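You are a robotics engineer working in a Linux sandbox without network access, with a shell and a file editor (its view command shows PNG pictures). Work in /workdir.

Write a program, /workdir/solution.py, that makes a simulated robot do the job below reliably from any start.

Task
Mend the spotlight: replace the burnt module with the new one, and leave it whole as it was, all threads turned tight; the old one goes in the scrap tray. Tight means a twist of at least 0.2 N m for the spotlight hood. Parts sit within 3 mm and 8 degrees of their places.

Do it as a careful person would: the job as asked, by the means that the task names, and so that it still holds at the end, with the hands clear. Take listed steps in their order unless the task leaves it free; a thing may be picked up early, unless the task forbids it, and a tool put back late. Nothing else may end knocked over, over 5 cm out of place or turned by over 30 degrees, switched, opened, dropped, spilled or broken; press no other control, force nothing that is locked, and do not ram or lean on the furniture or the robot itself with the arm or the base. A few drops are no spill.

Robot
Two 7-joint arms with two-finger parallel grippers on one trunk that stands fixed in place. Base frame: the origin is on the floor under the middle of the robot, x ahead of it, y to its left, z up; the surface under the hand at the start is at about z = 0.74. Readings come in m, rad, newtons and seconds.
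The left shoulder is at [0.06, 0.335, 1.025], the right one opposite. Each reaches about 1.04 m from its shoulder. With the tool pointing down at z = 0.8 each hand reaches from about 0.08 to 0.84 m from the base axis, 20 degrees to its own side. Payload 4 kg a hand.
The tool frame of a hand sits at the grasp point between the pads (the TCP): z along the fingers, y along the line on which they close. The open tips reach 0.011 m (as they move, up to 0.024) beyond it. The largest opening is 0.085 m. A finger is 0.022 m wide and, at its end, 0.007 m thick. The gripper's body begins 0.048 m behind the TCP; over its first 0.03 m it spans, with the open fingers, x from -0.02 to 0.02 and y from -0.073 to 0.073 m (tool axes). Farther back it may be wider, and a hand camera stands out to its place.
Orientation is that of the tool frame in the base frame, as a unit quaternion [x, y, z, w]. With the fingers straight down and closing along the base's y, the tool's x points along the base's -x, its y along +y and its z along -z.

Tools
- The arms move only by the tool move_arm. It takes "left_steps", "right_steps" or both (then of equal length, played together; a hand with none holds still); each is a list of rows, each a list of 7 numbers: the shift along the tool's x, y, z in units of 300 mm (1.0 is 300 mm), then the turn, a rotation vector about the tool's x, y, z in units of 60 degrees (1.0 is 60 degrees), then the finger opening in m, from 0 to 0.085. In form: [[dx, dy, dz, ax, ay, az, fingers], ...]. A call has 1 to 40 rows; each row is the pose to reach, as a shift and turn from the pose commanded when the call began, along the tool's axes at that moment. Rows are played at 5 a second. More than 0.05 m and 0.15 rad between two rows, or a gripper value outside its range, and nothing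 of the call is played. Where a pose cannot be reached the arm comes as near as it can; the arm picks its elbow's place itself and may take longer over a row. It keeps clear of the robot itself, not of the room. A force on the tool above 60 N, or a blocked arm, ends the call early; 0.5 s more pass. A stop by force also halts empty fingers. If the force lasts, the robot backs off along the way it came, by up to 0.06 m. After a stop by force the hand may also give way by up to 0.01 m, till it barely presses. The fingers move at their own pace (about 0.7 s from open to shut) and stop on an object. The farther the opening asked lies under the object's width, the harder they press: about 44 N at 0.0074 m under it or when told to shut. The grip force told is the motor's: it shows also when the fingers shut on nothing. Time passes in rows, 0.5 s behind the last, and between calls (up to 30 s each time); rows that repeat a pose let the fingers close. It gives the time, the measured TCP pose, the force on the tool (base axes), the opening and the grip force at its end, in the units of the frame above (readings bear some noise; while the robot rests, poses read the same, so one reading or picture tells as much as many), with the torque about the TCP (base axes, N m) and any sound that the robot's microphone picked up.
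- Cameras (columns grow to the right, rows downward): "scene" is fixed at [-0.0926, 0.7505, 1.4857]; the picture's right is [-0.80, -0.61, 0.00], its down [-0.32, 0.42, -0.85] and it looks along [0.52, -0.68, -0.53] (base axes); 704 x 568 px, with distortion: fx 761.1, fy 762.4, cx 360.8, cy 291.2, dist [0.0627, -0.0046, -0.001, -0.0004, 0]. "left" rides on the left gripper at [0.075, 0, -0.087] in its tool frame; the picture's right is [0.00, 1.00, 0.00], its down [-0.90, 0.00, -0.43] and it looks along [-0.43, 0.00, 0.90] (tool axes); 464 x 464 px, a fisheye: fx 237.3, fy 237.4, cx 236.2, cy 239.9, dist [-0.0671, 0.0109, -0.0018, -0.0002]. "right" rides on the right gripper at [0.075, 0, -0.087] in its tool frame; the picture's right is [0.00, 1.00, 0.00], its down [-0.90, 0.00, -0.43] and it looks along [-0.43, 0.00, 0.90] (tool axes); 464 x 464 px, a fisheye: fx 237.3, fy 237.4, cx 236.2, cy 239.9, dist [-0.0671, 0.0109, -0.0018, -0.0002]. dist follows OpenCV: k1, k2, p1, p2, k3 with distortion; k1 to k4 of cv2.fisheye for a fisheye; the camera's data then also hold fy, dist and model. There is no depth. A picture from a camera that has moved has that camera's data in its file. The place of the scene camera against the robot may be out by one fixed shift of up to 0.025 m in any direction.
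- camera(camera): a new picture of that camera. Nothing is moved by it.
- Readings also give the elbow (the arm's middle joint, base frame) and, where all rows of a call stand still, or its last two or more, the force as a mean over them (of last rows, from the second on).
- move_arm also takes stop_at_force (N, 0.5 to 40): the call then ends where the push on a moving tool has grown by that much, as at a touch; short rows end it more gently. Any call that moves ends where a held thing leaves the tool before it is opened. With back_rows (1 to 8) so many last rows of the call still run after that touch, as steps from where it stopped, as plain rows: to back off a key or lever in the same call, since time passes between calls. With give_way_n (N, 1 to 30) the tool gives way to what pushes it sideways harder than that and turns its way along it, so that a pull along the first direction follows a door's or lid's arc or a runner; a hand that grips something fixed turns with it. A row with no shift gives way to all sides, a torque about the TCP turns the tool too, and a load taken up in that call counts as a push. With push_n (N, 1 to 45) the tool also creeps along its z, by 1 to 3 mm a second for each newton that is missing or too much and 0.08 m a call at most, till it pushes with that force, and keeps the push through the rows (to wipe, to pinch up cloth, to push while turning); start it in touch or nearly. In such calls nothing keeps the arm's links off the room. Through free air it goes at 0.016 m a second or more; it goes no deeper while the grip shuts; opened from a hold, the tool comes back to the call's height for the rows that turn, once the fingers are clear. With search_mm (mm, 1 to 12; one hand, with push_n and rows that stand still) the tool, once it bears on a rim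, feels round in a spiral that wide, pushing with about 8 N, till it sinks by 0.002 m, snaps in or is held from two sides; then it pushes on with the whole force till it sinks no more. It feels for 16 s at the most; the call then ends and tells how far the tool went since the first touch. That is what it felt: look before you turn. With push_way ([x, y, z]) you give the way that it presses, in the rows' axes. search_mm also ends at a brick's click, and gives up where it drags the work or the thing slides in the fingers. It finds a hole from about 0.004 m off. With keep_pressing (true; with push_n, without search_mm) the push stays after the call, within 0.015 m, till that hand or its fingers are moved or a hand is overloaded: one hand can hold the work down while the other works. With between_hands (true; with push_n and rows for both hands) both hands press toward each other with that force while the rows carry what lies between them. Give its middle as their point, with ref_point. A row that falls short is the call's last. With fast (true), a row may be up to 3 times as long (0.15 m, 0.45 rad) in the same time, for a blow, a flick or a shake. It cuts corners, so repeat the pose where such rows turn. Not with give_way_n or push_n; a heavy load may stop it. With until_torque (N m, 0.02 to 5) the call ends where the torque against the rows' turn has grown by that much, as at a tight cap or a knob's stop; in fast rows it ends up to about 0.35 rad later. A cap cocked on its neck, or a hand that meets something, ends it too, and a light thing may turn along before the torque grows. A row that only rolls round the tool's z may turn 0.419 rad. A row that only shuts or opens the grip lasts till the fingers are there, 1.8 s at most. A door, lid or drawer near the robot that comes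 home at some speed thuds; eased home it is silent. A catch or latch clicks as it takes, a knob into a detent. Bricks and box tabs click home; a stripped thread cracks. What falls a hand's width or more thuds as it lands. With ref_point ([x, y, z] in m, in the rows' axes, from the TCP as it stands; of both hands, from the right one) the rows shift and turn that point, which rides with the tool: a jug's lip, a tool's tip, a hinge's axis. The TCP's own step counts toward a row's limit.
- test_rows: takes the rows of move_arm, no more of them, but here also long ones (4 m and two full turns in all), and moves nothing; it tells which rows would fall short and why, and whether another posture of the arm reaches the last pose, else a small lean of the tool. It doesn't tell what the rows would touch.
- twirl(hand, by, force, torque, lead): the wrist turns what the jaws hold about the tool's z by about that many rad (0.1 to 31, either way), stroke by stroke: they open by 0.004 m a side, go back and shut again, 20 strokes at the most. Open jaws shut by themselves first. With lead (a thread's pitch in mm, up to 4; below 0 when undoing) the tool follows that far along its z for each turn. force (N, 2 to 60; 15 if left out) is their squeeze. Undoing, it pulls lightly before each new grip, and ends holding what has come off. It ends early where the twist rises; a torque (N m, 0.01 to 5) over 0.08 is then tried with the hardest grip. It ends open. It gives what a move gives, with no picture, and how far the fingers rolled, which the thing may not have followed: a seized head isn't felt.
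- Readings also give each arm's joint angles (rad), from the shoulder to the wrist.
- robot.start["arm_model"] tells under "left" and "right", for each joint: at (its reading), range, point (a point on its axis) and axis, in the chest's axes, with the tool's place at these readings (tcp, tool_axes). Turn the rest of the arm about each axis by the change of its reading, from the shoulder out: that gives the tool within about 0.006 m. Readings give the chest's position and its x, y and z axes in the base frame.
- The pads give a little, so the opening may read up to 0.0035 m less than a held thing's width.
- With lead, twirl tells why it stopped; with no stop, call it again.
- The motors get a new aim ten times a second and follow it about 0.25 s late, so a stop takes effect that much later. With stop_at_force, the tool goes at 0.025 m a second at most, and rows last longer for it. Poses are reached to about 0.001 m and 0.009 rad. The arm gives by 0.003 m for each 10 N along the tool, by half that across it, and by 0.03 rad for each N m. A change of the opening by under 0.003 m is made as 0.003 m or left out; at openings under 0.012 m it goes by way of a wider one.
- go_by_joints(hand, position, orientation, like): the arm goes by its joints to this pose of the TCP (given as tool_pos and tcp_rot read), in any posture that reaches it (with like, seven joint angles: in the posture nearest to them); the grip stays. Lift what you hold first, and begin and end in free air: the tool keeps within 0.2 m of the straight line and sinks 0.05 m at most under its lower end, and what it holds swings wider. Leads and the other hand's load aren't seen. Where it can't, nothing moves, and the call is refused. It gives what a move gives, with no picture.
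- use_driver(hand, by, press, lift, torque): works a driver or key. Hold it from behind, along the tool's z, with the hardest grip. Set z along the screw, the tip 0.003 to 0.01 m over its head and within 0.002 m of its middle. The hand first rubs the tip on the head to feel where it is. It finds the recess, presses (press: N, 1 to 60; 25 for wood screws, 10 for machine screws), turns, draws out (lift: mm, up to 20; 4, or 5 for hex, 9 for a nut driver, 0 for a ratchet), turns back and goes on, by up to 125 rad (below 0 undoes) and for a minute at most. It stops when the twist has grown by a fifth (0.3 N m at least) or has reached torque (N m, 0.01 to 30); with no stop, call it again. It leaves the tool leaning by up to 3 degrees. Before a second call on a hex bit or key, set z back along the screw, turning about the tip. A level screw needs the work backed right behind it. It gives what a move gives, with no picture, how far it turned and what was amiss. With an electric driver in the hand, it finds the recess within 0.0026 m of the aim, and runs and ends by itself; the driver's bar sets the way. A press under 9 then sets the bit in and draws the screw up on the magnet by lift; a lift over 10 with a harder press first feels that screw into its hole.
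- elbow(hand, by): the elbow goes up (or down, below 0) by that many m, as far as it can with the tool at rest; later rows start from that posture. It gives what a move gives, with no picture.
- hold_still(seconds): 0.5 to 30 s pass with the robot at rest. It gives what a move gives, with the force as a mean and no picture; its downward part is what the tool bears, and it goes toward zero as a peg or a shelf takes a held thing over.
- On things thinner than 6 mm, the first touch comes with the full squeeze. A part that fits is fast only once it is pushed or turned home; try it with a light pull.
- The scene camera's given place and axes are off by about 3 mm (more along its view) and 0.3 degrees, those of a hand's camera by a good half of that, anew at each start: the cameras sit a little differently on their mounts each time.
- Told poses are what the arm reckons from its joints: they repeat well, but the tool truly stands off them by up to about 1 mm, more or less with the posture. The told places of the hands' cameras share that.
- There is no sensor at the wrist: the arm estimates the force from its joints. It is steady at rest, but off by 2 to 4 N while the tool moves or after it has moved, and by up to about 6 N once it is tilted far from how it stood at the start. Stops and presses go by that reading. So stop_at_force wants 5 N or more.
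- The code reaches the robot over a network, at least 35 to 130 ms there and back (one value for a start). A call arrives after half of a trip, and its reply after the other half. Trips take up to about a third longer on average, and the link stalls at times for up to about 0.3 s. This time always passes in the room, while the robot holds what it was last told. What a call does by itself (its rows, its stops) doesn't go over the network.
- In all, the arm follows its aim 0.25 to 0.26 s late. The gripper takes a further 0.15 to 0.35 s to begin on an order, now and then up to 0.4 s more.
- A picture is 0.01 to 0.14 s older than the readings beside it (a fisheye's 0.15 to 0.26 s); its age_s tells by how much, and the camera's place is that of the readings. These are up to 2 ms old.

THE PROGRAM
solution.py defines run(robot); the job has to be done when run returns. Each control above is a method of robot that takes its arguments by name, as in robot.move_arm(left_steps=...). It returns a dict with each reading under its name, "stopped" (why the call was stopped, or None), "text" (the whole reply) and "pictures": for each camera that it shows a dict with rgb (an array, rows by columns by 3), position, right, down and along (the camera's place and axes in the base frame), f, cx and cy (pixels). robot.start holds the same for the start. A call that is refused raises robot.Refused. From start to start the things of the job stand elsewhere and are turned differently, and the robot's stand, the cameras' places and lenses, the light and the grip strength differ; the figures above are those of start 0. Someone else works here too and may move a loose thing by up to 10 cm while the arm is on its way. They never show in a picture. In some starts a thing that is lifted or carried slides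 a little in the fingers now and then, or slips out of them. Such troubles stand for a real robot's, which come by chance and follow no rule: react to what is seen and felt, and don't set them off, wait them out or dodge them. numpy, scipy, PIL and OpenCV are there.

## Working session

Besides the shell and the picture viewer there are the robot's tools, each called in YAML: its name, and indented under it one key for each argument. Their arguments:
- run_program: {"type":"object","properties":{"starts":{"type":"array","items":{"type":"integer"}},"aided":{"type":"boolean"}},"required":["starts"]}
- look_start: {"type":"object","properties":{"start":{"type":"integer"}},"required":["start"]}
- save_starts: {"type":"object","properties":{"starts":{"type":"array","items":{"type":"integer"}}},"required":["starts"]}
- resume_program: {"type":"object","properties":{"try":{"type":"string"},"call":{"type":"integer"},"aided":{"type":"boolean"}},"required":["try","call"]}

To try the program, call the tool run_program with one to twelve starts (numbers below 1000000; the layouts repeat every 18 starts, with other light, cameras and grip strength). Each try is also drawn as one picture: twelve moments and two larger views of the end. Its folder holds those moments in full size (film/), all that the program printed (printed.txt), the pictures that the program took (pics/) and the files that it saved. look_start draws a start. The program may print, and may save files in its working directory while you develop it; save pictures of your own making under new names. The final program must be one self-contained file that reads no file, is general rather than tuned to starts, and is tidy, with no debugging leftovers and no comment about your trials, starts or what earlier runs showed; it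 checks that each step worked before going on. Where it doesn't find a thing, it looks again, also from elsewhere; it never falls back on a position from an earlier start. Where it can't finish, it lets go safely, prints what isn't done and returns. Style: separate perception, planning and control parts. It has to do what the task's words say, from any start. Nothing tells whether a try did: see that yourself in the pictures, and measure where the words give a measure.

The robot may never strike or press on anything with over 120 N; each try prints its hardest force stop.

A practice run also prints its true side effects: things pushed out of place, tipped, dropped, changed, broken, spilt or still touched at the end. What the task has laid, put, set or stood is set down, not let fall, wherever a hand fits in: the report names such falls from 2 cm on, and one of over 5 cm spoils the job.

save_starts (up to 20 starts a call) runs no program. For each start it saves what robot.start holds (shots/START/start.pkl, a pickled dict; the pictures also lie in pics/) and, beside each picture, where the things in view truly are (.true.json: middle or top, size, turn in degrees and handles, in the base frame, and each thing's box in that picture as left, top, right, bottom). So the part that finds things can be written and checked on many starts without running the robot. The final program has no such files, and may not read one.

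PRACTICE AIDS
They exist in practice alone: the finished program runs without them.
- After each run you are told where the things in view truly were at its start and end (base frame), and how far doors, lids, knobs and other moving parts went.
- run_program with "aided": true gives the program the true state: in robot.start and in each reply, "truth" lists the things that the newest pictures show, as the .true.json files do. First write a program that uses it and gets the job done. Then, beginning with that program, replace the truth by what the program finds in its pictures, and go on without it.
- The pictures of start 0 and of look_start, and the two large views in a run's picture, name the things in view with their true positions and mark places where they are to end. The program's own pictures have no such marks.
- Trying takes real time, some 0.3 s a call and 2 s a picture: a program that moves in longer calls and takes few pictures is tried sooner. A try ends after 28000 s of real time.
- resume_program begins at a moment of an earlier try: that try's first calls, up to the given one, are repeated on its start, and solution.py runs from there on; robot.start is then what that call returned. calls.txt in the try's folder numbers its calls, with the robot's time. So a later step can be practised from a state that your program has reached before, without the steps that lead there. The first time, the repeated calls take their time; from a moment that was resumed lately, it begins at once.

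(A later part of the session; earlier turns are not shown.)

```bash
cd /workdir && cat dev/src/c_planning.py
```

```text
# ======================================================================================================
# Planning
# ======================================================================================================

UPPER_ARM, FOREARM, WRIST_TO_TCP = 0.42, 0.314, 0.3095
CAMERA = np.array([0.075, 0.0, -0.087])    # in tool axes
FULL_STRETCH = 0.724    # shoulder to wrist, with the elbow still a little bent
WORKING_STRETCH, EASY_STRETCH, LEAST_STRETCH = 0.705, 0.70, 0.29
TRAVEL = 0.905          # TCP height at which an empty hand passes over everything
AMPLE = 0.025           # more clearance than this is no better
HEADROOM = 0.02         # kept under a carried part, which may slide in the fingers
HOLD_LEAN, SLIDING_LEAN = rad(35), rad(25)
HOLD_OPENING, REGRIP_OPENING = 0.056, 0.068    # round the driver box, and round the hood between two strokes
TIP_LENGTH, FINGER_WIDTH = 0.022, 0.022    # how far gripping fingers reach beyond the TCP, and how wide they are
TIPPING_LEANS = rad(25), rad(-65)          # the leans at which the hand still keeps clear of the table
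ROLLS = rad(10), rad(300)      # the wrist's range
STROKE = rad(170), rad(290)    # wrist rolls between which the camera keeps away from the holding hand


def finger_depth(lean):
    """How far leaning fingers reach below the TCP."""
    return TIP_LENGTH * np.cos(lean) + FINGER_WIDTH / 2 * abs(np.sin(lean))


@dataclass(frozen=True)
class Side:
    """Where an arm stands and what it reaches."""
    name: str
    sign: int

    @property
    def shoulder(self):
        return np.array([0.06, 0.335 * self.sign, 1.025])

    @property
    def rest(self):
        return self.pose(np.array([0.35, 0.46 * self.sign, 0.98]))

    def outward(self, point):
        return bearing(point - self.shoulder)

    def pose(self, point, roll=rad(20), lean=0.0):
        """The wrist's roll is counted from the arm's own direction."""
        return Pose(point, self.outward(point) + self.sign * roll, lean)

    def roll(self, pose):
        return self.sign * (pose.yaw - self.outward(pose.position))

    def stretch(self, pose):
        return float(np.linalg.norm(pose.backed(WRIST_TO_TCP).position - self.shoulder))

    def reaches(self, pose, stretch=FULL_STRETCH):
        """Whether the arm gets to a pose while the other one rests."""
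        return (LEAST_STRETCH <= self.stretch(pose) <= stretch
                and apart(pose.position, OTHER[self].rest.position) > 0.25)

    def vantage_points(self, place):
        """Points over or nearly over a place at which the upright hand can turn about."""
        points = at(place, TRAVEL) + around(0.21, 0.01)[:, None] * unit(self.outward(place))
        return [point for point in points if self.reaches(Pose(point, 0.0), EASY_STRETCH)]

    def pull(self, place):
        """The shift that brings a place to where the upright hand can work over it."""
        if self.stretch(Pose(at(place, TRAVEL), 0.0)) < WORKING_STRETCH:
            return np.zeros(3)
        return at([place, *self.vantage_points(place)][-1] - place, 0.0)

    def posture(self, pose):
        """Rough joint angles of the elbow-up posture at a pose."""
        angles = [-self.sign * self.outward(pose.position), 0.5, -0.2, 1.4, 0.1, 1.3, 2.9 - self.roll(pose)]
        return [float(angle) for angle in angles]

    def spheres(self, pose, opening):
        """The hand and the forearm as spheres: rows of x, y, z, radius."""
        fingers = np.array([[0, opening / 2 + 0.006, 0.008, 0.013], [0, opening / 2 + 0.016, -0.025, 0.017],
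                            [0, 0.053, -0.065, 0.023]])
        hand = np.vstack([fingers, fingers * [1, -1, 1, 1], [0.078, 0, -0.095, 0.033], [-0.05, 0, -0.13, 0.022],
                          [0, 0, -0.10, 0.045], [0, 0, -0.17, 0.05], [0, 0, -0.24, 0.055], [0, 0, -WRIST_TO_TCP, 0.06]])
        hand[:, :3] = pose.position + hand[:, :3] @ pose.frame.T
        wrist = hand[-1, :3]
        stretch = np.linalg.norm(wrist - self.shoulder)
        along = (stretch ** 2 + UPPER_ARM ** 2 - FOREARM ** 2) / (2 * stretch)
        elbow = (self.shoulder + along / stretch * (wrist - self.shoulder)
                 + np.sqrt(max(0.0, UPPER_ARM ** 2 - along ** 2)) * UP)
        return np.vstack([hand, [[*point, 0.06] for point in np.linspace(wrist, elbow, 6)[1:]]])

    def grasp(self, part, foot, roll=rad(20), lean=0.0):
        """The pose at which the pads lie on a part's sides."""
        height = max(part.grip, finger_depth(lean))
        pose = self.pose(foot + height * UP, roll, lean)
        return pose.shifted(-min(height - part.height / 2, 0.02) * np.tan(lean) * unit(pose.yaw))

    def hold(self, lamp):
        """The pose at which the hand holds the near end of the driver box, leaning away from the lamp."""
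        yaw = wrap(lamp.heading - self.sign * np.pi / 2)
        return Pose(at(lamp.box - 0.045 * unit(yaw), 0.77), yaw, HOLD_LEAN)


LEFT, RIGHT = Side("left", 1), Side("right", -1)
OTHER = {LEFT: RIGHT, RIGHT: LEFT}


def block_posts(centre, angle, size, top, radius=0.012):
    """A rectangular block as upright posts: rows of x, y, top, radius."""
    steps = [np.linspace(-1, 1, int(edge / 0.015) + 1) * (edge / 2 - radius) for edge in size]
    return at(centre, top) @ np.eye(3, 4) + lattice(*steps, [radius]) @ np.array(
        [[*unit(angle), 0], [*unit(angle + np.pi / 2), 0], [0, 0, 0, 1]])


def box_posts(lamp):
    return block_posts(lamp.box, lamp.heading, (BOX_WIDTH, BOX_LENGTH), BOX_TOP)


def tray_posts(tray):
    return np.vstack([block_posts(tray.centre + sign * (across / 2 - 0.004) * unit(angle), angle, (0.008, along),
                                  TRAY_RIM, 0.004)
                      for angle, (across, along) in ((tray.angle, TRAY_SIZE), (tray.angle + np.pi / 2, TRAY_SIZE[::-1]))
                      for sign in (-1, 1)])


def line_of_sight(pose, part, foot):
    """Spheres that fill the room between the hand's camera and the top of a part."""
    return np.linspace([*(pose.position + pose.frame @ CAMERA), 0.0], [*(foot + part.height * UP), part.radius], 8)[2:6]


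def gaps_beside(spheres, posts):
    return np.linalg.norm(spheres[:, None, :2] - posts[None, :, :2], axis=2) - posts[None, :, 3]


def ways_to_take(fallen):
    """Yield a cost, the yaw and the lean of a grasp, the part as the fingers meet it, and the lean for putting it
    down.  The hand tips it towards upright by raising the camera, or only fetches it if it lies on its side."""
    part, top_at_camera = fallen.part, bearing(-fallen.axis)
    flat, steep = fallen.tilt > rad(150), fallen.tilt > rad(110)
    for lean, away in product((0.0, TIPPING_LEANS[0]), rad(np.arange(0, 360, 10 if flat else 180))):
        wrong_way = not flat and away > 0
        turn = rad(90) if flat or wrong_way else fallen.tilt - rad(90) * steep
        cost = 4 * wrong_way + 3 * (steep != (lean > 0))
        yield cost, top_at_camera + away, lean, part, max(TIPPING_LEANS[1], lean - turn)
    if abs(fallen.tilt - rad(90)) < rad(35):
        for lean, quarter in product(rad([-35, -20, 0, 20, 35]), range(4)):
            yield 3 + abs(lean), top_at_camera + quarter * rad(90), lean, (part, part.endwise)[quarter % 2], lean


@dataclass
class Bench:
    """What is known to stand on the table, and the plans that follow from it."""
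    lamp: Lamp
    tray: Tray
    stack: list                  # the parts that make up the lamp, from the body upwards
    places: dict                 # part -> place of its foot, for the loose parts and the lamp's top part
    failed: list                 # pairs of a side and a pose that it did not get to
    bare: np.ndarray = ()        # points of the table on which things may be put
    border: np.ndarray = ()      # points at which something else stands on the table
    taken: np.ndarray = None     # spheres that the holding arm or the turning box takes up

    @property
    def loose(self):
        return [part for part in self.places if part not in self.stack]

    @property
    def missing(self):
        present = self.stack + self.loose
        present += [REFLECTOR, LENS] * (OPTICS in present)
        return [part for part in (OLD, NEW, REFLECTOR, LENS, HOOD) if part not in present]

    @property
    def next_part(self):
        options = {BODY: [NEW], NEW: [OPTICS, REFLECTOR], REFLECTOR: [LENS], OPTICS: [HOOD]}[self.stack[-1]]
        return next(part for part in options if part in self.loose)

    @property
    def ceiling(self):
        """The height over which no loose part is met, wherever it may have been moved."""
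        return max([TABLE] + [self.places[part][2] + part.height for part in self.loose])

    @property
    def safe_height(self):
        """The TCP height down to which open fingers meet nothing that may have been moved."""
        return max(self.ceiling, self.stack[-1].top if self.taken is None else TABLE) + 0.03

    @property
    def tray_side(self):
        return min((LEFT, RIGHT), key=lambda side: apart(side.shoulder, self.tray.centre))

    def note_top(self, top, foot):
        """Take note of the part that is seen on top of the lamp.  What was thought to lie over it is lost."""
        module = top if top in (OLD, NEW) else NEW if NEW in self.stack else OLD
        self.places = {part: self.places[part] for part in self.loose} | {top: foot}
        self.stack = {BODY: [], module: [BODY], HOOD: [BODY, module, OPTICS]}.get(top, [BODY, module]) + [top]

    def ground(self, point):
        return at(point, TRAY_FLOOR if self.tray.contains(point) else TABLE)

    def posts(self, without=()):
        """The things on the table as upright posts: rows of x, y, top, radius."""
        posts = [[[*self.places[part][:2], self.places[part][2] + part.height, part.radius]]
                 for part in self.loose if part not in without]
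        if BODY not in without:
            posts += [[[*self.lamp.axis[:2], self.stack[-1].top, BODY.radius]], box_posts(self.lamp)]
        return np.vstack(posts + [tray_posts(self.tray)])

    def clearance(self, spheres, without=()):
        """Least gap between the spheres and the things.  What stands at the border leans away from the table."""
        posts = self.posts(without)
        beside, above = gaps_beside(spheres, posts), spheres[:, None, 2] - posts[None, :, 2]
        gaps = [np.where(above > 0, np.hypot(np.maximum(beside, 0), above), beside).min(axis=1)]
        if len(self.border):
            beside = np.linalg.norm(spheres[:, None, :2] - self.border[None], axis=2).min(axis=1)
            gaps.append(beside + 0.35 * (spheres[:, 2] - TABLE))
        if self.taken is not None:
            gaps.append((np.linalg.norm(spheres[:, None, :3] - self.taken[None, :, :3], axis=2)
                         - self.taken[None, :, 3]).min(axis=1))
        return float((np.min(gaps, axis=0) - spheres[:, 3]).min())

    def crowding(self, spheres, without=()):
        """The cost of too little clearance: 0 where it is ample, over 10 where there is none."""
        room = min(AMPLE, self.clearance(spheres, without))
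        return 100 * (AMPLE - room) + 10 * (room < 0.002)

    def doubt(self, side, pose):
        """The cost of being like poses that have failed."""
        return 2.5 * sum(side is other_side and apart(pose.position, other.position) < 0.03
                         and abs(pose.yaw - other.yaw) < rad(25) for other_side, other in self.failed)

    def grasps(self, side, part, foot, upright=False):
        """All ways to take or to put a part whose foot is at a place, as pairs of cost and pose."""
        without = (part, BODY) if foot[2] > TRAY_RIM else (part,)
        options = []
        for lean in rad([0] if upright else [0, 8, 16, 24, 32]):
            for roll in np.linspace(*ROLLS, 30) if lean == 0 else rad([0, 10, 20, 30, 40, 160, 180, 200]):
                pose = side.grasp(part, foot, roll, lean)
                if side.reaches(pose.shifted(0.05 * UP)):
                    hidden = self.clearance(line_of_sight(pose, part, foot), without) < 0
                    cost = self.crowding(side.spheres(pose, part.opening), without) + self.doubt(side, pose)
                    options.append((cost + 2 * lean + 3 * hidden, pose))
        return options

    def best_grasp(self, side, part, foot, present, upright=False):
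        """The cheapest grasp from the hand's present pose and its cost, which is infinite where there is none."""
        options = [(cost + 0.1 * abs(pose.yaw - present.yaw), pose)
                   for cost, pose in self.grasps(side, part, foot, upright)]
        return min(options, key=lambda option: option[0], default=(np.inf, None))

    def keyed_grasp(self, side, holes, present):
        """The cheapest grasp of the new module from which the wrist can bring its holes over the pins."""
        options = []
        for cost, pose in self.grasps(side, NEW, self.places[NEW], upright=True):
            yaw = self.seating_yaw(side, pose.yaw + self.lamp.pins - holes)
            seating = Pose(at(self.lamp.axis, NEW.seat + NEW.grip), yaw)
            cost += self.crowding(side.spheres(seating, NEW.opening), (BODY,))
            options.append((cost + 0.1 * abs(pose.yaw - present.yaw) + 0.15 * abs(yaw - pose.yaw), pose))
        return min(options, key=lambda option: option[0], default=(np.inf, None))

    def seating_yaw(self, side, yaw):
        """Of the yaws that differ by half turns, the one that keeps the camera farthest from the holding hand."""
        middle = side.pose(self.lamp.axis, ROLLS[1] - np.pi / 2).yaw
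        return middle + wrap(yaw - middle, np.pi)

    def route(self, side, part, start, goal, floor):
        """Poses that carry a part from over `start` to over `goal`: straight, or round what is high."""
        across = unit(bearing(goal.position - start.position) + np.pi / 2)
        straight, *bent = (self.way(side, part, [start, start.towards(goal, 0.5).shifted(shift * across), goal], floor)
                           for shift in (0.0, -0.08, 0.08, -0.16, 0.16))
        free = [way for way in bent if all(
            side.reaches(pose, EASY_STRETCH) and self.clearance(side.spheres(pose, 2 * part.radius), (part,)) > 0.01
            for pose in way[len(way) // 4:-len(way) // 4])]
        return min([straight, *free], key=lambda way: sum((pose.position[2] - part.grip - TABLE) ** 2 for pose in way))

    def way(self, side, part, corners, floor):
        """Poses along straight lines between the corners, as low as the things on the way allow."""
        line = corners[:1]
        for start, end in zip(corners, corners[1:]):
            count = 1 + int(max(apart(start.position, end.position) / 0.015, abs(end.yaw - start.yaw) / 0.1,
                                abs(end.lean - start.lean) / 0.07))
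            line += [start.towards(end, (step + 1) / count) for step in range(count)]
        posts = np.vstack([self.posts((part,)), [0.0, 0.0, max(floor, self.ceiling), 10.0]])
        heights = []
        for pose in line:
            spheres = np.vstack([side.spheres(pose, 2 * part.radius),
                                 [*(pose.position + (part.radius - part.grip) * UP), part.radius]])
            rise = posts[None, :, 2] + HEADROOM - (spheres[:, 2] - spheres[:, 3])[:, None]
            heights.append(pose.position[2] + rise[gaps_beside(spheres, posts) < spheres[:, 3:] + 0.02].max())
        heights[0] = max(heights[0], line[0].position[2])
        steps = np.arange(len(line))
        return [pose.level(np.max(heights - 0.02 * np.abs(steps - step))) for step, pose in enumerate(line)]

    def leads_to_lamp(self, side, part, foot):
        """Whether the straight way from a place to the lamp leaves room for a hand."""
        return all(self.clearance(side.spheres(side.pose(point, np.mean(STROKE)), 0.04), (BODY, part)) > 0
                   for point in np.linspace(at(foot, TRAVEL), at(self.lamp.axis, TRAVEL), 6))

    def is_handy(self, side, part, foot):
        """Whether a hand can take a part upright, at many rolls if it is keyed, and carry it to the lamp."""
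        easy = sum(cost < 0.8 for cost, pose in self.grasps(side, part, foot, upright=True))
        return easy >= (12 if part is NEW else 3) and self.leads_to_lamp(side, part, foot)

    def is_in_the_way(self, part):
        return self.clearance(np.array([[*self.places[part], part.radius]]), (part, BODY)) < 0.012

    def has_room(self, place, radius=0.07):
        return self.clearance(np.array([[*at(place, TABLE), radius]])) > 0

    def admits(self, foot):
        """Whether a loose part can be at a place at which it seems to be seen."""
        return foot is not None and self.clearance(np.array([[*foot, 0.015]]), self.loose) > 0

    def rule_out(self, place):
        self.bare = self.bare[np.linalg.norm(self.bare - at(place, TABLE), axis=1) > 0.09]

    def parking(self, side, part, present, future, taker):
        """The pose at which a hand puts down the part that it holds: near by, and handy for the side that takes it
        again on the `future` bench."""
        def detour(place):
            return 10 * apart(place, present.position) + 3 * apart(place, self.lamp.axis) + 2 * place[0]

        fallback = None
        for place in sorted(self.bare, key=detour):
            if not (self.has_room(place) and future.has_room(place)):
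                continue
            options = [(cost + 0.3 * abs(pose.yaw - present.yaw), pose) for cost, pose in self.grasps(side, part, place)
                       if cost - 2 * pose.lean < 0.5 and abs(pose.lean - present.lean) < 0.01]
            if options:
                pose = min(options, key=lambda option: option[0])[1]
                if taker.reaches(Pose(at(place, 0.86), 0.0), EASY_STRETCH) and future.is_handy(taker, part, place):
                    return pose
                fallback = fallback or pose
        if fallback is None:
            raise Trouble(f"there is no room on the table for the {part.name}")
        return fallback

    def rescue(self, fallen):
        """The side and the pose at which a fallen part is taken, the part as the fingers meet it, and the lean at
        which it is put down again."""
        options = []
        for side, (cost, yaw, lean, met, last_lean) in product((LEFT, RIGHT), ways_to_take(fallen)):
            rise = max(0.012, self.ground(fallen.centre)[2] + finger_depth(lean) + 0.001 - fallen.centre[2])
            roll = rad(170) + wrap(side.roll(Pose(fallen.centre, yaw)) - rad(170))
            pose = side.pose(fallen.centre, roll, lean).backed(rise / np.cos(lean))
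            if roll <= ROLLS[1] and side.reaches(pose) and side.reaches(pose.level(TRAVEL)):
                cost += (self.crowding(side.spheres(pose, met.opening), (fallen.part,)) + self.doubt(side, pose)
                         + 0.2 * abs(roll - rad(60)) + 2 * abs(side.stretch(pose) - 0.45))
                options.append((cost, side, pose, met, last_lean))
        cost, *plan = min(options, key=lambda option: option[0], default=[np.inf])
        if cost > 12:
            raise Trouble(f"the {fallen.part.name} has fallen where no hand can take it")
        return plan

    def tipping_place(self, side, lean):
        """A pose low over free table at which the hand can lean far over to its own side."""
        for place in sorted(self.bare, key=lambda place: apart(place, [0.44, 0.2 * side.sign])):
            pose = side.pose(at(place, TABLE + 0.025), rad(100), lean)
            if self.has_room(place, 0.09) and self.clearance(side.spheres(pose, 0.085)) > AMPLE:
                return pose
        raise Trouble("there is no room on the table to tip a part over")

    def moving(self, lamp, holder=None):
        """The bench with the lamp slid to a place and turned to a heading, and with the room taken that this and
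        the hold need."""
        stages = ([replace(self.lamp, axis=axis) for axis in np.linspace(self.lamp.axis, lamp.axis, 3)[:-1]]
                  + [replace(lamp, heading=heading) for heading in np.linspace(self.lamp.heading, lamp.heading, 10)])
        taken = np.vstack([box_posts(stage) for stage in stages] + [[*lamp.axis, BODY.radius]])
        taken[:, 2] = TABLE + 0.01
        if holder:
            taken = np.vstack([taken, holder.spheres(holder.hold(lamp), HOLD_OPENING)])
        return replace(self, lamp=lamp, taken=taken)

    def at_work(self, worker, heading):
        """The bench as it is while one side works on the lamp and the other holds it."""
        return self.moving(Lamp(self.lamp.axis + worker.pull(self.lamp.axis), heading), OTHER[worker])

    def choose_roles(self):
        """The working side, and the heading to which the lamp is turned for the other side to hold it."""
        options = []
        for worker, turn in product((RIGHT, LEFT), rad(np.arange(-150, 151, 5))):
            holder, future = OTHER[worker], self.at_work(worker, self.lamp.heading + turn)
            hold = holder.hold(future.lamp)
            if not rad(-10) <= holder.roll(hold) <= rad(50):
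                continue
            stretch = worker.stretch(Pose(at(self.lamp.axis, TRAVEL), 0.0))
            cost = (abs(turn) + 0.4 * (abs(turn) > 0.01) + 30 * max(0, stretch - 0.69) + 3 * (stretch > WORKING_STRETCH)
                    + 100 * max(0, holder.stretch(hold.backed(0.07)) - EASY_STRETCH)
                    + replace(self, taken=None).crowding(future.taken, (BODY, *self.loose))
                    + 0.9 * (future.is_in_the_way(NEW) or not future.is_handy(worker, NEW, self.places[NEW])))
            options.append((cost, worker, future.lamp.heading))
        return min(options, key=lambda option: option[0])[1:]
```

```bash
cd /workdir && cat dev/src/b_perception.py
```

```text
# ======================================================================================================
# Perception
# ======================================================================================================

TABLE_HUE = np.array([-0.67, -0.29])    # log(red / green) and log(blue / green) of the table top
WORKSPACE = np.array([0.57, 0.0, TABLE]), 0.58    # middle and half width of the square that is searched
FOUND = 0.55    # least match, from 0 to 1, at which a thing counts as seen


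def ramp(value, zero, one):
    return np.clip((value - zero) / (one - zero), 0, 1)


def circle(radius, height, angles):
    return np.stack([radius * np.cos(angles), radius * np.sin(angles), np.full(len(angles), height)], axis=-1)


def lattice(*ranges):
    return np.stack(np.meshgrid(*ranges, indexing="ij"), axis=-1).reshape(-1, len(ranges))


def around(half, step):
    count = round(half / step)
    return np.arange(-count, count + 1) * step


def balance(image):
    """For each pixel: log(red / green) and log(blue / green) without the colour cast that the table top shows, the
    brightness against the table top, and how far it is overexposed, from 0 to 1."""
    hue = np.log(image[..., [0, 2]] / image[..., [1]])
    table = (hue[..., 0] < -0.3) & (hue[..., 1] < -0.08) & (image[..., 1] > 50)
    cast, level = np.zeros(2), 145.0
    if table.mean() > 0.02:
        cast = np.clip(0.9 * (np.median(hue[table], axis=0) - TABLE_HUE), -0.1, 0.1)
        level = np.median(image[..., 1][table])
    cut_off = ramp(image, 250, 258)
    colours = image / np.exp([cast[0], 0, cast[1]]).astype(np.float32)
    colours += cut_off * (colours.max(axis=2, keepdims=True) - colours)
    red, green, blue = np.log(colours).transpose(2, 0, 1)
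    return red - green, blue - green, image.max(axis=2) / np.float32(level), cut_off[..., 1]


class View:
    """A fisheye picture, its camera, and how well each pixel matches each of the colours on the bench."""

    def __init__(self, picture, tool_frame, camera_offset):
        self.tool_frame = tool_frame
        self.told_position = np.array(picture["position"])
        self.correct(camera_offset)
        self.axes = np.array([picture["right"], picture["down"], picture["along"]])
        self.focal = np.array([picture["f"], picture["fy"]])
        self.centre = np.array([picture["cx"], picture["cy"]])
        self.distortion = picture["dist"]

        image = cv2.GaussianBlur(picture["rgb"].astype(np.float32), (0, 0), 0.8) + 6
        red, blue, light, glare = balance(image)
        bluish = ramp((blue - red) * (1 + glare), 0.07, 0.14)
        self.layers = {
            "table": ramp(red, -0.25, -0.42) * ramp(light, 0.15, 0.28),
            "plain": ramp(np.abs(red + 0.04), 0.26, 0.14) * ramp(blue, -0.22, -0.12) * ramp(light, 0.22, 0.36),
            "yellow": ramp(blue, -0.08, -0.25) * ramp(red, -0.15, -0.03) * ramp(red, 0.4, 0.25),
            "brown": ramp(red, 0.04, 0.12) * ramp(red, 0.65, 0.45) * ramp(blue, -0.04, -0.12),
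            "red": ramp(red, 0.4, 0.6),
            "tinted": bluish * ramp(blue + 0.02 * glare, -0.04, 0.01) * ramp(light, 0.8, 1.1),
            "glass": bluish * ramp(blue, -0.16, -0.08) * ramp(light, 0.5, 0.7),
            "light": np.log(image[..., 2] + 20),
            "edges": np.dstack([np.sqrt(image.mean(axis=2)) / 10, red * ramp(light, 0.1, 0.4),
                                blue * ramp(light, 0.1, 0.4) / 2]),
        }
        layers = self.layers
        washed_out = layers["plain"] * glare * ramp(light, 1.7, 1.55)    # in a bright picture the lens is white
        layers["lens"] = np.maximum(layers["tinted"], washed_out)
        layers["glass"] = np.maximum(layers["glass"], washed_out)
        layers["ground"] = np.maximum(layers["table"], layers["red"])
        layers["dark"] = ramp(light, 0.7, 0.55) * (1 - np.maximum(layers["ground"], layers["brown"]))
        layers["pale"] = layers["plain"] * (1 - np.maximum(layers["dark"], layers["tinted"]))

    def correct(self, camera_offset):
        self.position = self.told_position + self.tool_frame @ camera_offset

    def project(self, points):
        local = (points - self.position) @ self.axes.T
        radius = np.hypot(local[..., 0], local[..., 1]) + 1e-12
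        angle = np.arctan2(radius, local[..., 2])
        bent = angle * np.polyval([*self.distortion[::-1], 1], angle ** 2)
        return local[..., :2] * (bent / radius)[..., None] * self.focal + self.centre

    def sample(self, layer, points):
        """Values of a layer at an array of rows by columns of points.  "not" before its name inverts it."""
        if layer.startswith("not "):
            return 1 - self.sample(layer[4:], points)
        pixels = self.project(points).astype(np.float32)
        return cv2.remap(self.layers[layer].astype(np.float32), pixels, None, cv2.INTER_LINEAR)

    def contrast(self, outside, inside):
        """How much of an edge there is between pairs of points, from 0 to 1."""
        return np.tanh(np.linalg.norm(self.sample("edges", outside) - self.sample("edges", inside), axis=-1) / 0.3)


class Plan:
    """A square grid on the bench, onto which pictures are laid out as seen from above."""

    def __init__(self, middle, half, step):
        self.step = step
        steps = around(half, step)
        self.points = (lattice(steps, steps, [0.0]) + at(middle, 0.0)).reshape(len(steps), len(steps), 3)

    def layer(self, view, name, z):
        return view.sample(name, self.points + z * UP)

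    def ring_mean(self, values, inner, outer):
        steps = around(outer + self.step, self.step)
        distance = np.hypot(steps[:, None], steps[None])
        kernel = ramp(distance, outer + self.step / 2, outer - self.step / 2)
        if inner:
            kernel *= ramp(distance, inner - self.step / 2, inner + self.step / 2)
        return cv2.filter2D(values, -1, (kernel / kernel.sum()).astype(np.float32))

    def peak(self, values, margin=0.0):
        """The place and the value of the greatest of the values that lies no nearer than `margin` to the edge."""
        inner = (slice(round(margin / self.step), len(values) - round(margin / self.step)),) * 2
        index = np.unravel_index(np.argmax(values[inner]), values[inner].shape)
        return self.points[inner][index], float(values[inner][index])


# What a part looks like from above: rings of (colour, height over its foot, radii, share that is enough).
LOOKS = {
    BODY: [("plain", 0.068, 0, 0.021, 0.9), ("not plain", 0.068, 0.032, 0.038, 0.4)],
    OLD: [("brown", 0.011, 0.010, 0.019, 0.85), ("not brown", 0.011, 0.024, 0.029, 0.9)],
    NEW: [("yellow", 0.014, 0, 0.0055, 0.9), ("plain", 0.011, 0.011, 0.019, 0.85),
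          ("not brown", 0.011, 0.011, 0.019, 0.9)],
    OPTICS: [("lens", 0.031, 0, 0.019, 0.8), ("not lens", 0.031, 0.026, 0.031, 0.9),
             ("not yellow", 0.031, 0, 0.008, 0.9), ("not ground", 0.031, 0.0195, 0.0225, 0.9)],
    LENS: [("lens", 0.013, 0, 0.019, 0.8), ("not lens", 0.013, 0.026, 0.031, 0.9),
           ("not yellow", 0.013, 0, 0.008, 0.9)],
    REFLECTOR: [("dark", 0.022, 0.0205, 0.023, 0.8), ("not dark", 0.022, 0.026, 0.031, 0.4)],
    HOOD: [("plain", 0.055, 0.0215, 0.0275, 1.0), ("not plain", 0.055, 0.010, 0.018, 0.7)],
}
# The hood with the lens in it, part of which may mirror the lights.
SHUT_LOOKS = [("plain", 0.055, 0.0215, 0.0275, 1.0), ("plain", 0.055, 0.0245, 0.0275, 0.9),
              ("not tinted", 0.055, 0.0215, 0.0275, 0.8), ("not lens", 0.055, 0.031, 0.036, 0.65),
              ("lens", 0.048, 0, 0.014, 0.65)]

# The circular edges of a part: (radius, height over its foot, half of the arc that shows on the camera's side).
WHOLE, HALF, NEAR = np.pi, 1.6, 1.0
MODULE_RIMS = [(0.0208, 0.011, WHOLE), (0.0068, 0.014, WHOLE), (0.0208, 0.0, NEAR)]
RIMS = {
    BODY: [(0.029, 0.060, HALF)],
    OLD: MODULE_RIMS,
    NEW: MODULE_RIMS,
    OPTICS: [(0.0235, 0.031, WHOLE)],
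    LENS: [(0.0235, 0.013, WHOLE)],
    REFLECTOR: [(0.0235, 0.022, WHOLE), (0.0207, 0.022, WHOLE), (0.0235, 0.0, NEAR)],
    HOOD: [(0.029, 0.055, WHOLE), (0.020, 0.055, WHOLE)],
}

# The colour of a part from any side, and the length of its wall.  The optics are known by the height of their lens.
OUTLINES = {OLD: ("brown", 0.011), NEW: ("pale", 0.011), OPTICS: ("glass", 0.009), LENS: ("glass", 0.009),
            REFLECTOR: ("dark", 0.022), HOOD: ("pale", 0.055)}


def spot(views, looks, middle, half, hidden=0.0):
    """The place of a foot near `middle` that best matches the looks, and how well it does, from 0 to 1.
    `hidden`, from 0 to 1, is how far a match in the best view alone is enough.  Grazing views do not count."""
    plan = Plan(middle, half + 0.045, 0.002 if half > 0.05 else 0.001)
    scores = []
    for view in views:
        sight = view.position - plan.points - (middle[2] + looks[0][1]) * UP
        score = ramp(sight[..., 2] / np.linalg.norm(sight, axis=2), 0.3, 0.42)
        for colour, height, inner, outer, enough in looks:
            share = plan.ring_mean(plan.layer(view, colour, middle[2] + height), inner, outer)
            score = score * (0.9 * np.minimum(1, share / enough) + 0.1 * share)
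        scores.append(score)
    place, score = plan.peak(hidden * np.max(scores, axis=0) + (1 - hidden) * np.mean(scores, axis=0), 0.045)
    return at(place, middle[2]), score


def rim_strength(view, part, feet, blur):
    """How much of an edge lies on the rims of a part, for each of several places of its foot."""
    facing = bearing(view.position - feet.mean(axis=0))
    outside, inside = (np.vstack([circle(radius + side * blur, height, facing + around(arc, 0.015 / np.sqrt(radius)))
                                  for radius, height, arc in RIMS[part]]) for side in (1, -1))
    return view.contrast(feet[:, None] + outside, feet[:, None] + inside).mean(axis=1)


def fit_rims(views, part, foot, sideways=0.004, upwards=0.0):
    """Refine the place of a part's foot by its rims."""
    towards_cameras = np.mean([view.position for view in views], axis=0) - foot - RIMS[part][0][1] * UP
    directions = np.array([[1, 0, 0], [0, 1, 0], towards_cameras / towards_cameras[2]])
    for step, blur in ((0.0008, 0.001), (0.0003, 0.0007), (0.0001, 0.0006)):
        feet = foot + lattice(around(sideways, step), around(sideways, step), around(upwards, 2 * step)) @ directions
        foot = feet[np.argmax(sum(rim_strength(view, part, feet, blur) for view in views))]
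        sideways, upwards = 1.2 * step, 3 * step * (upwards > 0)
    return foot


def find_loose(views, part, middle, half, least=FOUND):
    """The foot of a part that stands on the table or in the tray near `middle`, or None."""
    looks = LOOKS[part] + [("ground", 0.0, part.radius + 0.008, part.radius + 0.016, 0.35)]
    foot, score = spot(views, looks, middle, half, hidden=0.7)
    return foot if score > least else None


def find_in_lamp(views, part, axis, half, least=FOUND):
    """The foot of a part that is on top of the lamp near `axis`, or None.  The lens alone lies on the module."""
    seat = at(axis, NEW.top if part is LENS else part.seat)
    foot, score = spot(views, SHUT_LOOKS if part is HOOD else LOOKS[part], seat, half)
    return foot if score > least else None


def find_moved_lamp(views, top, axis):
    """The axis of the lamp, which may have been moved from `axis`, or None.  It is known by the colours of its top
    part, and told from other things of those colours by that part's rims."""
    best = 0.0, None
    for view, shift in product(views, lattice(around(0.12, 0.06), around(0.12, 0.06), [0.0])):
        foot = find_in_lamp([view], top, axis + shift, 0.03, least=0.8)
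        if foot is not None:
            foot = fit_rims([view], top, foot, 0.005, 0.005)
            strengths = [rim_strength(other, top, foot[None], 0.001)[0] for other in views]
            if max(strengths) > 0.3 and sum(strengths) > best[0]:
                best = sum(strengths), at(foot, TABLE)
    return best[1]


def find_top(views, axis):
    """The uppermost part of the lamp at `axis` and the place of its foot, or None."""
    for part in (HOOD, OPTICS, REFLECTOR, OLD, NEW, LENS, BODY):
        foot = find_in_lamp(views, part, axis, 0.012, least=0.8 if part is LENS else 0.7)
        if foot is not None:
            below, above = {BODY: (0.0, 0.0), OPTICS: (0.02, 0.012), LENS: (0.004, 0.006)}.get(part, (0.004, 0.012))
            foot = fit_rims(views, part, foot + (above - below) / 2 * UP, 0.003, (above + below) / 2)
            if part is OPTICS and foot[2] < part.seat - 0.008:    # there is no reflector under the lens
                return LENS, foot + (OPTICS.height - LENS.height) * UP
            return part, foot
    return None


def find_slide(view, part, foot):
    """Where the foot of a held part is that may have slid down in the fingers."""
    feet = foot - np.arange(-0.002, 0.02, 0.0002)[:, None] * UP
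    return feet[np.argmax(rim_strength(view, part, feet, 0.0006))]


def outline_match(view, part, centres, axes):
    """How well the outline of a part shows, from 0 to 1, for each of several middles and axes."""
    def normalised(vectors):
        return vectors / np.linalg.norm(vectors, axis=-1, keepdims=True)

    colour, length = OUTLINES[part]
    sight = normalised(centres - view.position)
    across = normalised(np.cross(sight, axes) + 1e-9)
    along = np.cross(across, sight)
    radial = np.cross(across, axes) * np.sign(np.sum(sight * axes, axis=1))[:, None]
    angles = np.r_[rad(np.arange(7.5, 360, 15)), 0, 0, 0, np.pi, np.pi, np.pi][:, None]
    ends = np.r_[np.sign(np.sin(angles[:-6, 0])), -0.6, 0, 0.6, -0.6, 0, 0.6][:, None]
    points = (centres[:, None] + ends * length / 2 * axes[:, None]
              + part.radius * (np.cos(angles) * across[:, None] + np.sin(angles) * radial[:, None]))
    facing = np.abs(np.sum(sight * axes, axis=1))[:, None, None] + 0.1
    outwards = 0.0016 * normalised(facing * np.cos(angles) * across[:, None] + np.sin(angles) * along[:, None])
    edge = view.contrast(points + outwards, points - outwards).mean(axis=1)
    filling = view.sample(colour, centres[:, None] + 0.85 * (points - centres[:, None])).mean(axis=1)
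    return edge * np.minimum(1, filling / 0.5)


def fit_outline(views, part, places, tilt):
    """How well a part at about this tilt matches the views at the best of some places, and how it lies there."""
    def best(options):
        centres = options[:, :3]
        axes = Rotation.from_rotvec(options[:, 3:] @ np.eye(2, 3)).apply(UP)
        scores = np.mean([outline_match(view, part, centres, axes) for view in views], axis=0)
        index = np.argmax(scores)
        return options[index], float(scores[index]), Fallen(part, centres[index], axes[index])

    rise = 0.0265 if part is OPTICS else part.radius * np.sin(tilt) + part.height / 2 * np.cos(tilt)
    option = best(np.array([[*(place + rise * UP), *(tilt * unit(angle)[:2])] for place in places
                            for angle in rad(np.arange(0, 360, 15) if tilt else [0])]))[0]
    for step in (0.002, 0.002, 0.002, 0.001, 0.0005):
        shifts, turns = around(step, step), around(40 * step, 40 * step) if tilt else [0.0]
        option, score, fallen = best(option + lattice(shifts, shifts, shifts, turns, turns))
    return score - 0.05 * np.sin(2 * tilt) ** 2 - 0.01 * (tilt > 0), fallen


def is_upright(views, fallen):
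    """Whether a part that lies flat shows its top.  The lens has a darker ring round the boss on its underside, and
    the reflector is black there."""
    part = fallen.part
    if part is OPTICS:
        return True
    if part is LENS:
        rings = fallen.centre + np.array([circle(radius, 0.0045, around(3, 0.1)) for radius in (0.0155, 0.0205)])
        return np.median([np.subtract(*view.sample("light", rings)) for view in views]) < 0.11
    looks = [("not dark", 0.016, 0.0, 0.016, 1.0)] if part is REFLECTOR else LOOKS[part]
    return spot(views, looks, fallen.centre - part.height / 2 * UP, 0.003)[1] > 0.7


def identify(views, parts, ground, half, may_lean):
    """Which of the parts lies near a place on the ground and how, or None."""
    places = ground + lattice(around(half, 0.003), around(half, 0.003), [0.0])
    tilts = rad([0, 30, 60, 90] if may_lean else [0, 90])
    fits = [fit_outline(views, part, places, tilt) for part, tilt in product(parts, tilts)
            if part is not OPTICS or not tilt]
    score, fallen = max(fits, key=lambda fit: fit[0])
    if score < 0.6:
        return None
    if abs(fallen.axis[2]) > np.cos(rad(12)):
        return replace(fallen, axis=UP if is_upright(views, fallen) else -UP)
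    return fallen


def find_strays(views, earlier_views, posts):
    """Places at which something besides the known posts hides the ground in all views: in the open, or where the
    earlier views show the ground."""
    def cover(view):
        return np.max([plan.layer(view, name, TABLE + 0.012) for name in ("not ground", "glass")], axis=0)

    plan = Plan(*WORKSPACE, 0.003)
    hidden = [cover(view) for view in views]
    ground = ndimage.binary_opening(np.min(hidden, axis=0) < 0.3, iterations=4)
    near_ground = ndimage.distance_transform_edt(~ground) * plan.step < 0.04
    free = ndimage.distance_transform_edt(np.pad(near_ground, 1))[1:-1, 1:-1] * plan.step > 0.055
    free |= ndimage.binary_erosion(np.min([cover(view) for view in earlier_views], axis=0) < 0.1)
    for x, y, top, radius in posts:
        free &= np.linalg.norm(plan.points - [x, y, 0], axis=2) > radius + 0.004 + 0.08 * (top - TABLE)
    share = np.min([plan.ring_mean(layer * free, 0, 0.024) for layer in hidden], axis=0)
    share = ndimage.gaussian_filter(share, 1)
    peaks = (share == ndimage.maximum_filter(share, 11)) & (share > 0.14)
    return [at(place, TABLE) for place in plan.points[peaks][np.argsort(-share[peaks])]]


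def find_holes(view, foot):
    """Direction of the line through the two holes of a module."""
    angles = np.arange(360) * rad(1)
    points = np.array([foot + circle(PIN_OFFSET + shift, 0.011, angles) for shift in (-0.001, 0, 0.001)])
    light = view.sample("light", points).mean(axis=0)
    depth = ndimage.grey_closing(light, size=45, mode="wrap") - light
    folded = ndimage.gaussian_filter1d(np.sqrt(depth.reshape(2, -1) + 0.01).sum(axis=0), 3, mode="wrap")
    near = np.argmax(folded) + np.arange(-12, 13)
    weights = np.maximum(folded[near % 180] - (folded.max() + np.median(folded)) / 2, 1e-9)
    return float(rad(near @ weights / weights.sum()))


def find_heading(views, axis):
    """The direction from the lamp's axis to its driver box, or None."""
    def top(headings, across, along):
        local = lattice(across, along) + [BOX_OFFSET, 0]
        turned = (local[:, 0] + 1j * local[:, 1]) * np.exp(1j * headings[:, None])
        return at(axis, BOX_TOP) + np.stack([turned.real, turned.imag, np.zeros(turned.shape)], axis=-1)

    def edges(view, headings):
        along, across, both = around(0.045, 0.005), around(0.012, 0.004), np.array([-1, 1])
        sides = [np.hstack([top(headings, both * (BOX_WIDTH / 2 + gap), along),
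                            top(headings, across, both * (BOX_LENGTH / 2 + gap))]) for gap in (0.001, -0.001)]
        return view.contrast(*sides).mean(axis=1)

    headings = rad(np.arange(-180, 180, 1.0))
    points = top(headings, around(0.015, 0.005), around(0.047, 0.005))
    shows = np.mean([(view.sample("plain", points) - 2 * view.sample("table", points)).mean(axis=1)
                     for view in views], axis=0)
    headings = headings[np.argmax(shows)] + rad(around(10, 0.25))
    strength = np.mean([edges(view, headings) for view in views], axis=0)
    return float(headings[np.argmax(strength)]) if shows.max() > 0.3 else None


def find_lamp(views):
    """The shut lamp, anywhere on the table, or None."""
    looks = SHUT_LOOKS + [("table", TABLE - HOOD.seat, 0.036, 0.044, 0.35), ("not table", -0.03, 0, 0.025, 0.8)]
    foot, score = spot(views, looks, at(WORKSPACE[0], HOOD.seat), WORKSPACE[1], hidden=0.7)
    heading = find_heading(views[:2], foot) if score > FOUND else None
    return None if heading is None else Lamp(at(foot, TABLE), heading)


def find_lamp_under(views, top, foot):
    """The lamp whose top part is seen at a place, or None.  Unless the hood is down, the body shows its axis."""
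    axis = at(foot, TABLE)
    if top is not HOOD or foot[2] > HOOD.seat + HOOD.play:
        axis = fit_rims(views, BODY, axis, 0.008)
    heading = find_heading(views, axis)
    return None if heading is None else Lamp(axis, heading)


def find_tray(views, middle, half):
    """The tray near `middle`, or None.  What a hand hides of it counts neither for nor against a place."""
    plan = Plan(middle, half + 0.09, 0.003)
    evidence = np.mean([plan.layer(view, "red", TRAY_RIM) - plan.layer(view, "table", TRAY_RIM) for view in views],
                       axis=0)
    steps = around(0.09, plan.step)
    best = -np.inf, None
    for angle in rad(np.arange(0, 180, 3)):
        along = lattice(steps, steps, [0.0]) @ np.array([unit(angle), unit(angle + np.pi / 2)]).T
        kernel = ramp(np.max(np.abs(along) - np.array(TRAY_SIZE) / 2, axis=1), 0.0015, -0.0015).reshape(len(steps), -1)
        place, score = plan.peak(cv2.filter2D(evidence, -1, (kernel / kernel.sum()).astype(np.float32)), 0.09)
        if score > best[0]:
            best = score, Tray(at(place, TABLE), float(angle))
    return best[1] if best[0] > 0.3 else None


def map_table(views, posts):
    """Points of bare table, and points on the outline of what stands on it besides the known posts."""
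    plan = Plan(*WORKSPACE, 0.005)
    bare = np.any([plan.layer(view, "table", TABLE) > 0.5 for view in views], axis=0)
    known, taken = np.zeros_like(bare), np.zeros_like(bare)
    for view in views:
        hidden = np.zeros(bare.shape, np.uint8)
        for x, y, top, radius in posts:
            scale = (view.position[2] - TABLE) / (view.position[2] - top)
            ends = np.array([[x, y], view.position[:2] + scale * ([x, y] - view.position[:2])])
            first, last = np.round((ends - plan.points[0, 0, :2]) / plan.step).astype(int)[:, ::-1].tolist()
            cv2.line(hidden, first, last, 1, int(2 * (scale * radius + 0.014) / plan.step))
        known |= hidden > 0
        taken |= (plan.layer(view, "plain", TABLE) > 0.5) & (hidden == 0)
    taken = ndimage.binary_closing(ndimage.binary_opening(taken & ~bare, np.ones((3, 3))), np.ones((5, 5)))
    outline = taken & ~ndimage.binary_erosion(taken)
    inside = ndimage.distance_transform_edt(ndimage.binary_closing(bare | known & ~taken)) * plan.step > 0.04
    return plan.points[::3, ::3][inside[::3, ::3]] + TABLE * UP, plan.points[outline][::2, :2]


def calibrate(views, axis):
    """From views of the shut hood at several wrist rolls: how far the camera stands off its told place, in
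    tool axes, and how far the views disagree."""
    feet = [fit_rims([view], HOOD, at(axis, HOOD.seat), 0.012, 0.011) for view in views]
    z = np.median([foot[2] for foot in feet])
    seen = np.array([fit_rims([view], HOOD, at(foot, z), 0.005) for view, foot in zip(views, feet)])
    terms = np.vstack([np.hstack([np.eye(3)[:, :2], -view.tool_frame]) for view in views])
    measured = (seen - HOOD.seat * UP).ravel()
    solution = np.linalg.lstsq(terms, measured, rcond=None)[0]
    return solution[2:], float(np.abs(terms @ solution - measured).max())
```

```bash
cd /workdir && cat dev/sub.py dev/src/x_camp.py dev/sum.sh dev/t44.py; ls; ls runs 2>/dev/null | head -50; ls dev/keep; df -h . | tail -1
```

```text
def sub(f,a,b):
    s=open('/workdir/dev/src/'+f).read(); assert s.count(a)==1,(f,a,s.count(a)); open('/workdir/dev/src/'+f,'w').write(s.replace(a,b))

class Camp: rng=None; n={}; MAX={HOOD:5}; fails=0
_carry=Job.carry
def carry(s,arm,goal,floor=TABLE):
    if Camp.rng is None: Camp.rng=np.random.default_rng(int(abs(arm.link.robot.start['left_tool_pos'][0])*1e5))
    r=Camp.rng; part=arm.part; ax=s.bench.lamp.axis
    if apart(goal.position,ax)<0.01 and Camp.n.get(part,0)<Camp.MAX.get(part,0):
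        Camp.n[part]=Camp.n.get(part,0)+1; Camp.fails=0
        way=s.bench.route(arm.side,part,arm.aim,goal,floor)
        arm.go(way[0],step=0.01)
        if r.random()<0.6:
            d=r.uniform(0.008,2*part.radius-0.004)
            fine=[(i,a.towards(b,t)) for i,(a,b) in enumerate(zip(way,way[1:])) for t in np.linspace(0,1,8)]
            i,p=min(fine,key=lambda x:abs(apart(x[1].position,ax)-d))
            arm.go(*way[1:i+1],p,pause=False); rest=[p]*3
        else:
            i=int(r.integers(max(1,len(way)-10),len(way)-1))
            arm.go(*way[1:i+1],pause=False); rest=way[i+1:i+5]
        say('DROP',part.name,'d %.3f'%apart(arm.position,ax),'foot',arm.foot,'moving' if rest[0] is not rest[-1] else 'still')
        arm.part=None; arm.opening=2*part.radius+0.010; arm.play(rest); arm.set_fingers(arm.opening)
        raise Trouble('test drop')
    return _carry(s,arm,goal,floor)
Job.carry=carry
ATTEMPTS=30
_attempt=Job.attempt
def attempt(s):
    Camp.fails+=1
    if Camp.fails>4: raise RuntimeError('stuck')
    _attempt(s)
Job.attempt=attempt
_rescue=Bench.rescue
def rescue(s,f):
    r=_rescue(s,f); say('RESCUE',short(r[0]),short(r[1]),'roll %.0f'%np.degrees(r[0].roll(r[1])),'wall' if r[2] is f.part else 'ENDS','last %.0f'%np.degrees(r[3]),'room %.3f'%s.clearance(r[0].spheres(r[1],r[2].opening),(f.part,))); return r
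Bench.rescue=rescue
#!/bin/bash
for s in "$@"; do echo "=== $s"; grep "DROP\|RESCUE\|STOP\|examine\|TROUBLE" runs/$s/dev.txt | grep -v "examine burnt\|on the row's line" | awk '/TROUBLE/{if(p)next;p=1;print;next}{p=0;print}' | sed 's/  */ /g; s/; the commanded pose.*//; s/-> examine/ex/; s/stopped in row/row/' | cut -d' ' -f2- | cut -c1-150; done
exec(open('/workdir/dev/t22.py').read().split("def work(run)")[0])
import time as _t
def work(run):
    E=list(entries(run)); out=[]
    first=[V(l()) for e,l in E if e['tag']=='find_things/survey'][:2]
    S=[(e,l) for e,l in E if e['tag'].endswith('find_loose_parts/survey')]
    for k in range(0,min(len(S),18)-5,6):
        vs=[V(l()) for e,l in S[k:k+6]]; T=S[k+5][0]['known']
        if 'spotlight body' not in T: continue
        lamp=tlamp(T); tray=find_tray(vs,*WORKSPACE)
        b=Bench(lamp,tray,[BODY,truetop(T)],{},[])
        P=find_strays(vs,first,b.posts())
        loose={n:T[n]['centre'] for n in set(NAME.values()) if n in T and T[n]['centre'][2]<0.8 and n!='spotlight body'}
        lab=[min([(round(1000*apart(p,c)),n[-6:]) for n,c in loose.items()]+[(50,'%.2f,%.2f'%tuple(p[:2]))]) for p in P]
        miss=[(n,c) for n,c in loose.items() if all(apart(p,c)>0.035 for p in P)]
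        out.append((run.split('/')[-1],S[k][0]['n'],' '.join(('%d:'%a if a<50 else '')+n.replace(' ','') for a,n in lab),'MISS' if miss else '',miss))
    return out
from multiprocessing import Pool
if __name__=='__main__':
    runs=sorted(glob.glob('/workdir/runs/03[0-8]*')+glob.glob('/workdir/runs/023*'))
    for r in sum(Pool(2).map(work,runs),[]): print(*r)
__pycache__
dev
pics
runs
shots
solution.py
start0
014_start1
014_start10
014_start13
014_start14
014_start17
014_start2
014_start3
014_start4
014_start5
014_start7
014_start8
014_start9
015_start10
016_start0
017_start4
018_start14
018_start3
018_start5
018_start8
019_start1
019_start14
019_start3
019_start8
020_start1
020_start10
020_start13
020_start3
020_start7
020_start8
021_start18
021_start20
021_start22
021_start24
021_start27
021_start29
021_start30
021_start33
021_start34
021_start35
022_start35
023_start13
023_start19
023_start21
023_start23
023_start25
023_start28
023_start32
023_start8
027_start40
027_start47
017_start4
018_start14
018_start3
018_start5
018_start8
019_start1
019_start3
019_start8
023_start32
028_start42
028_start47
028_start51
028_start63
028_start92
030_start47
031_start63
031_start92
032_start79
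032_start82
036_start29
036_start63
038_start112
038_start115
039_start120
039_start121
039_start122
/dev/vda        252G  6.6G   75G   9% /
```

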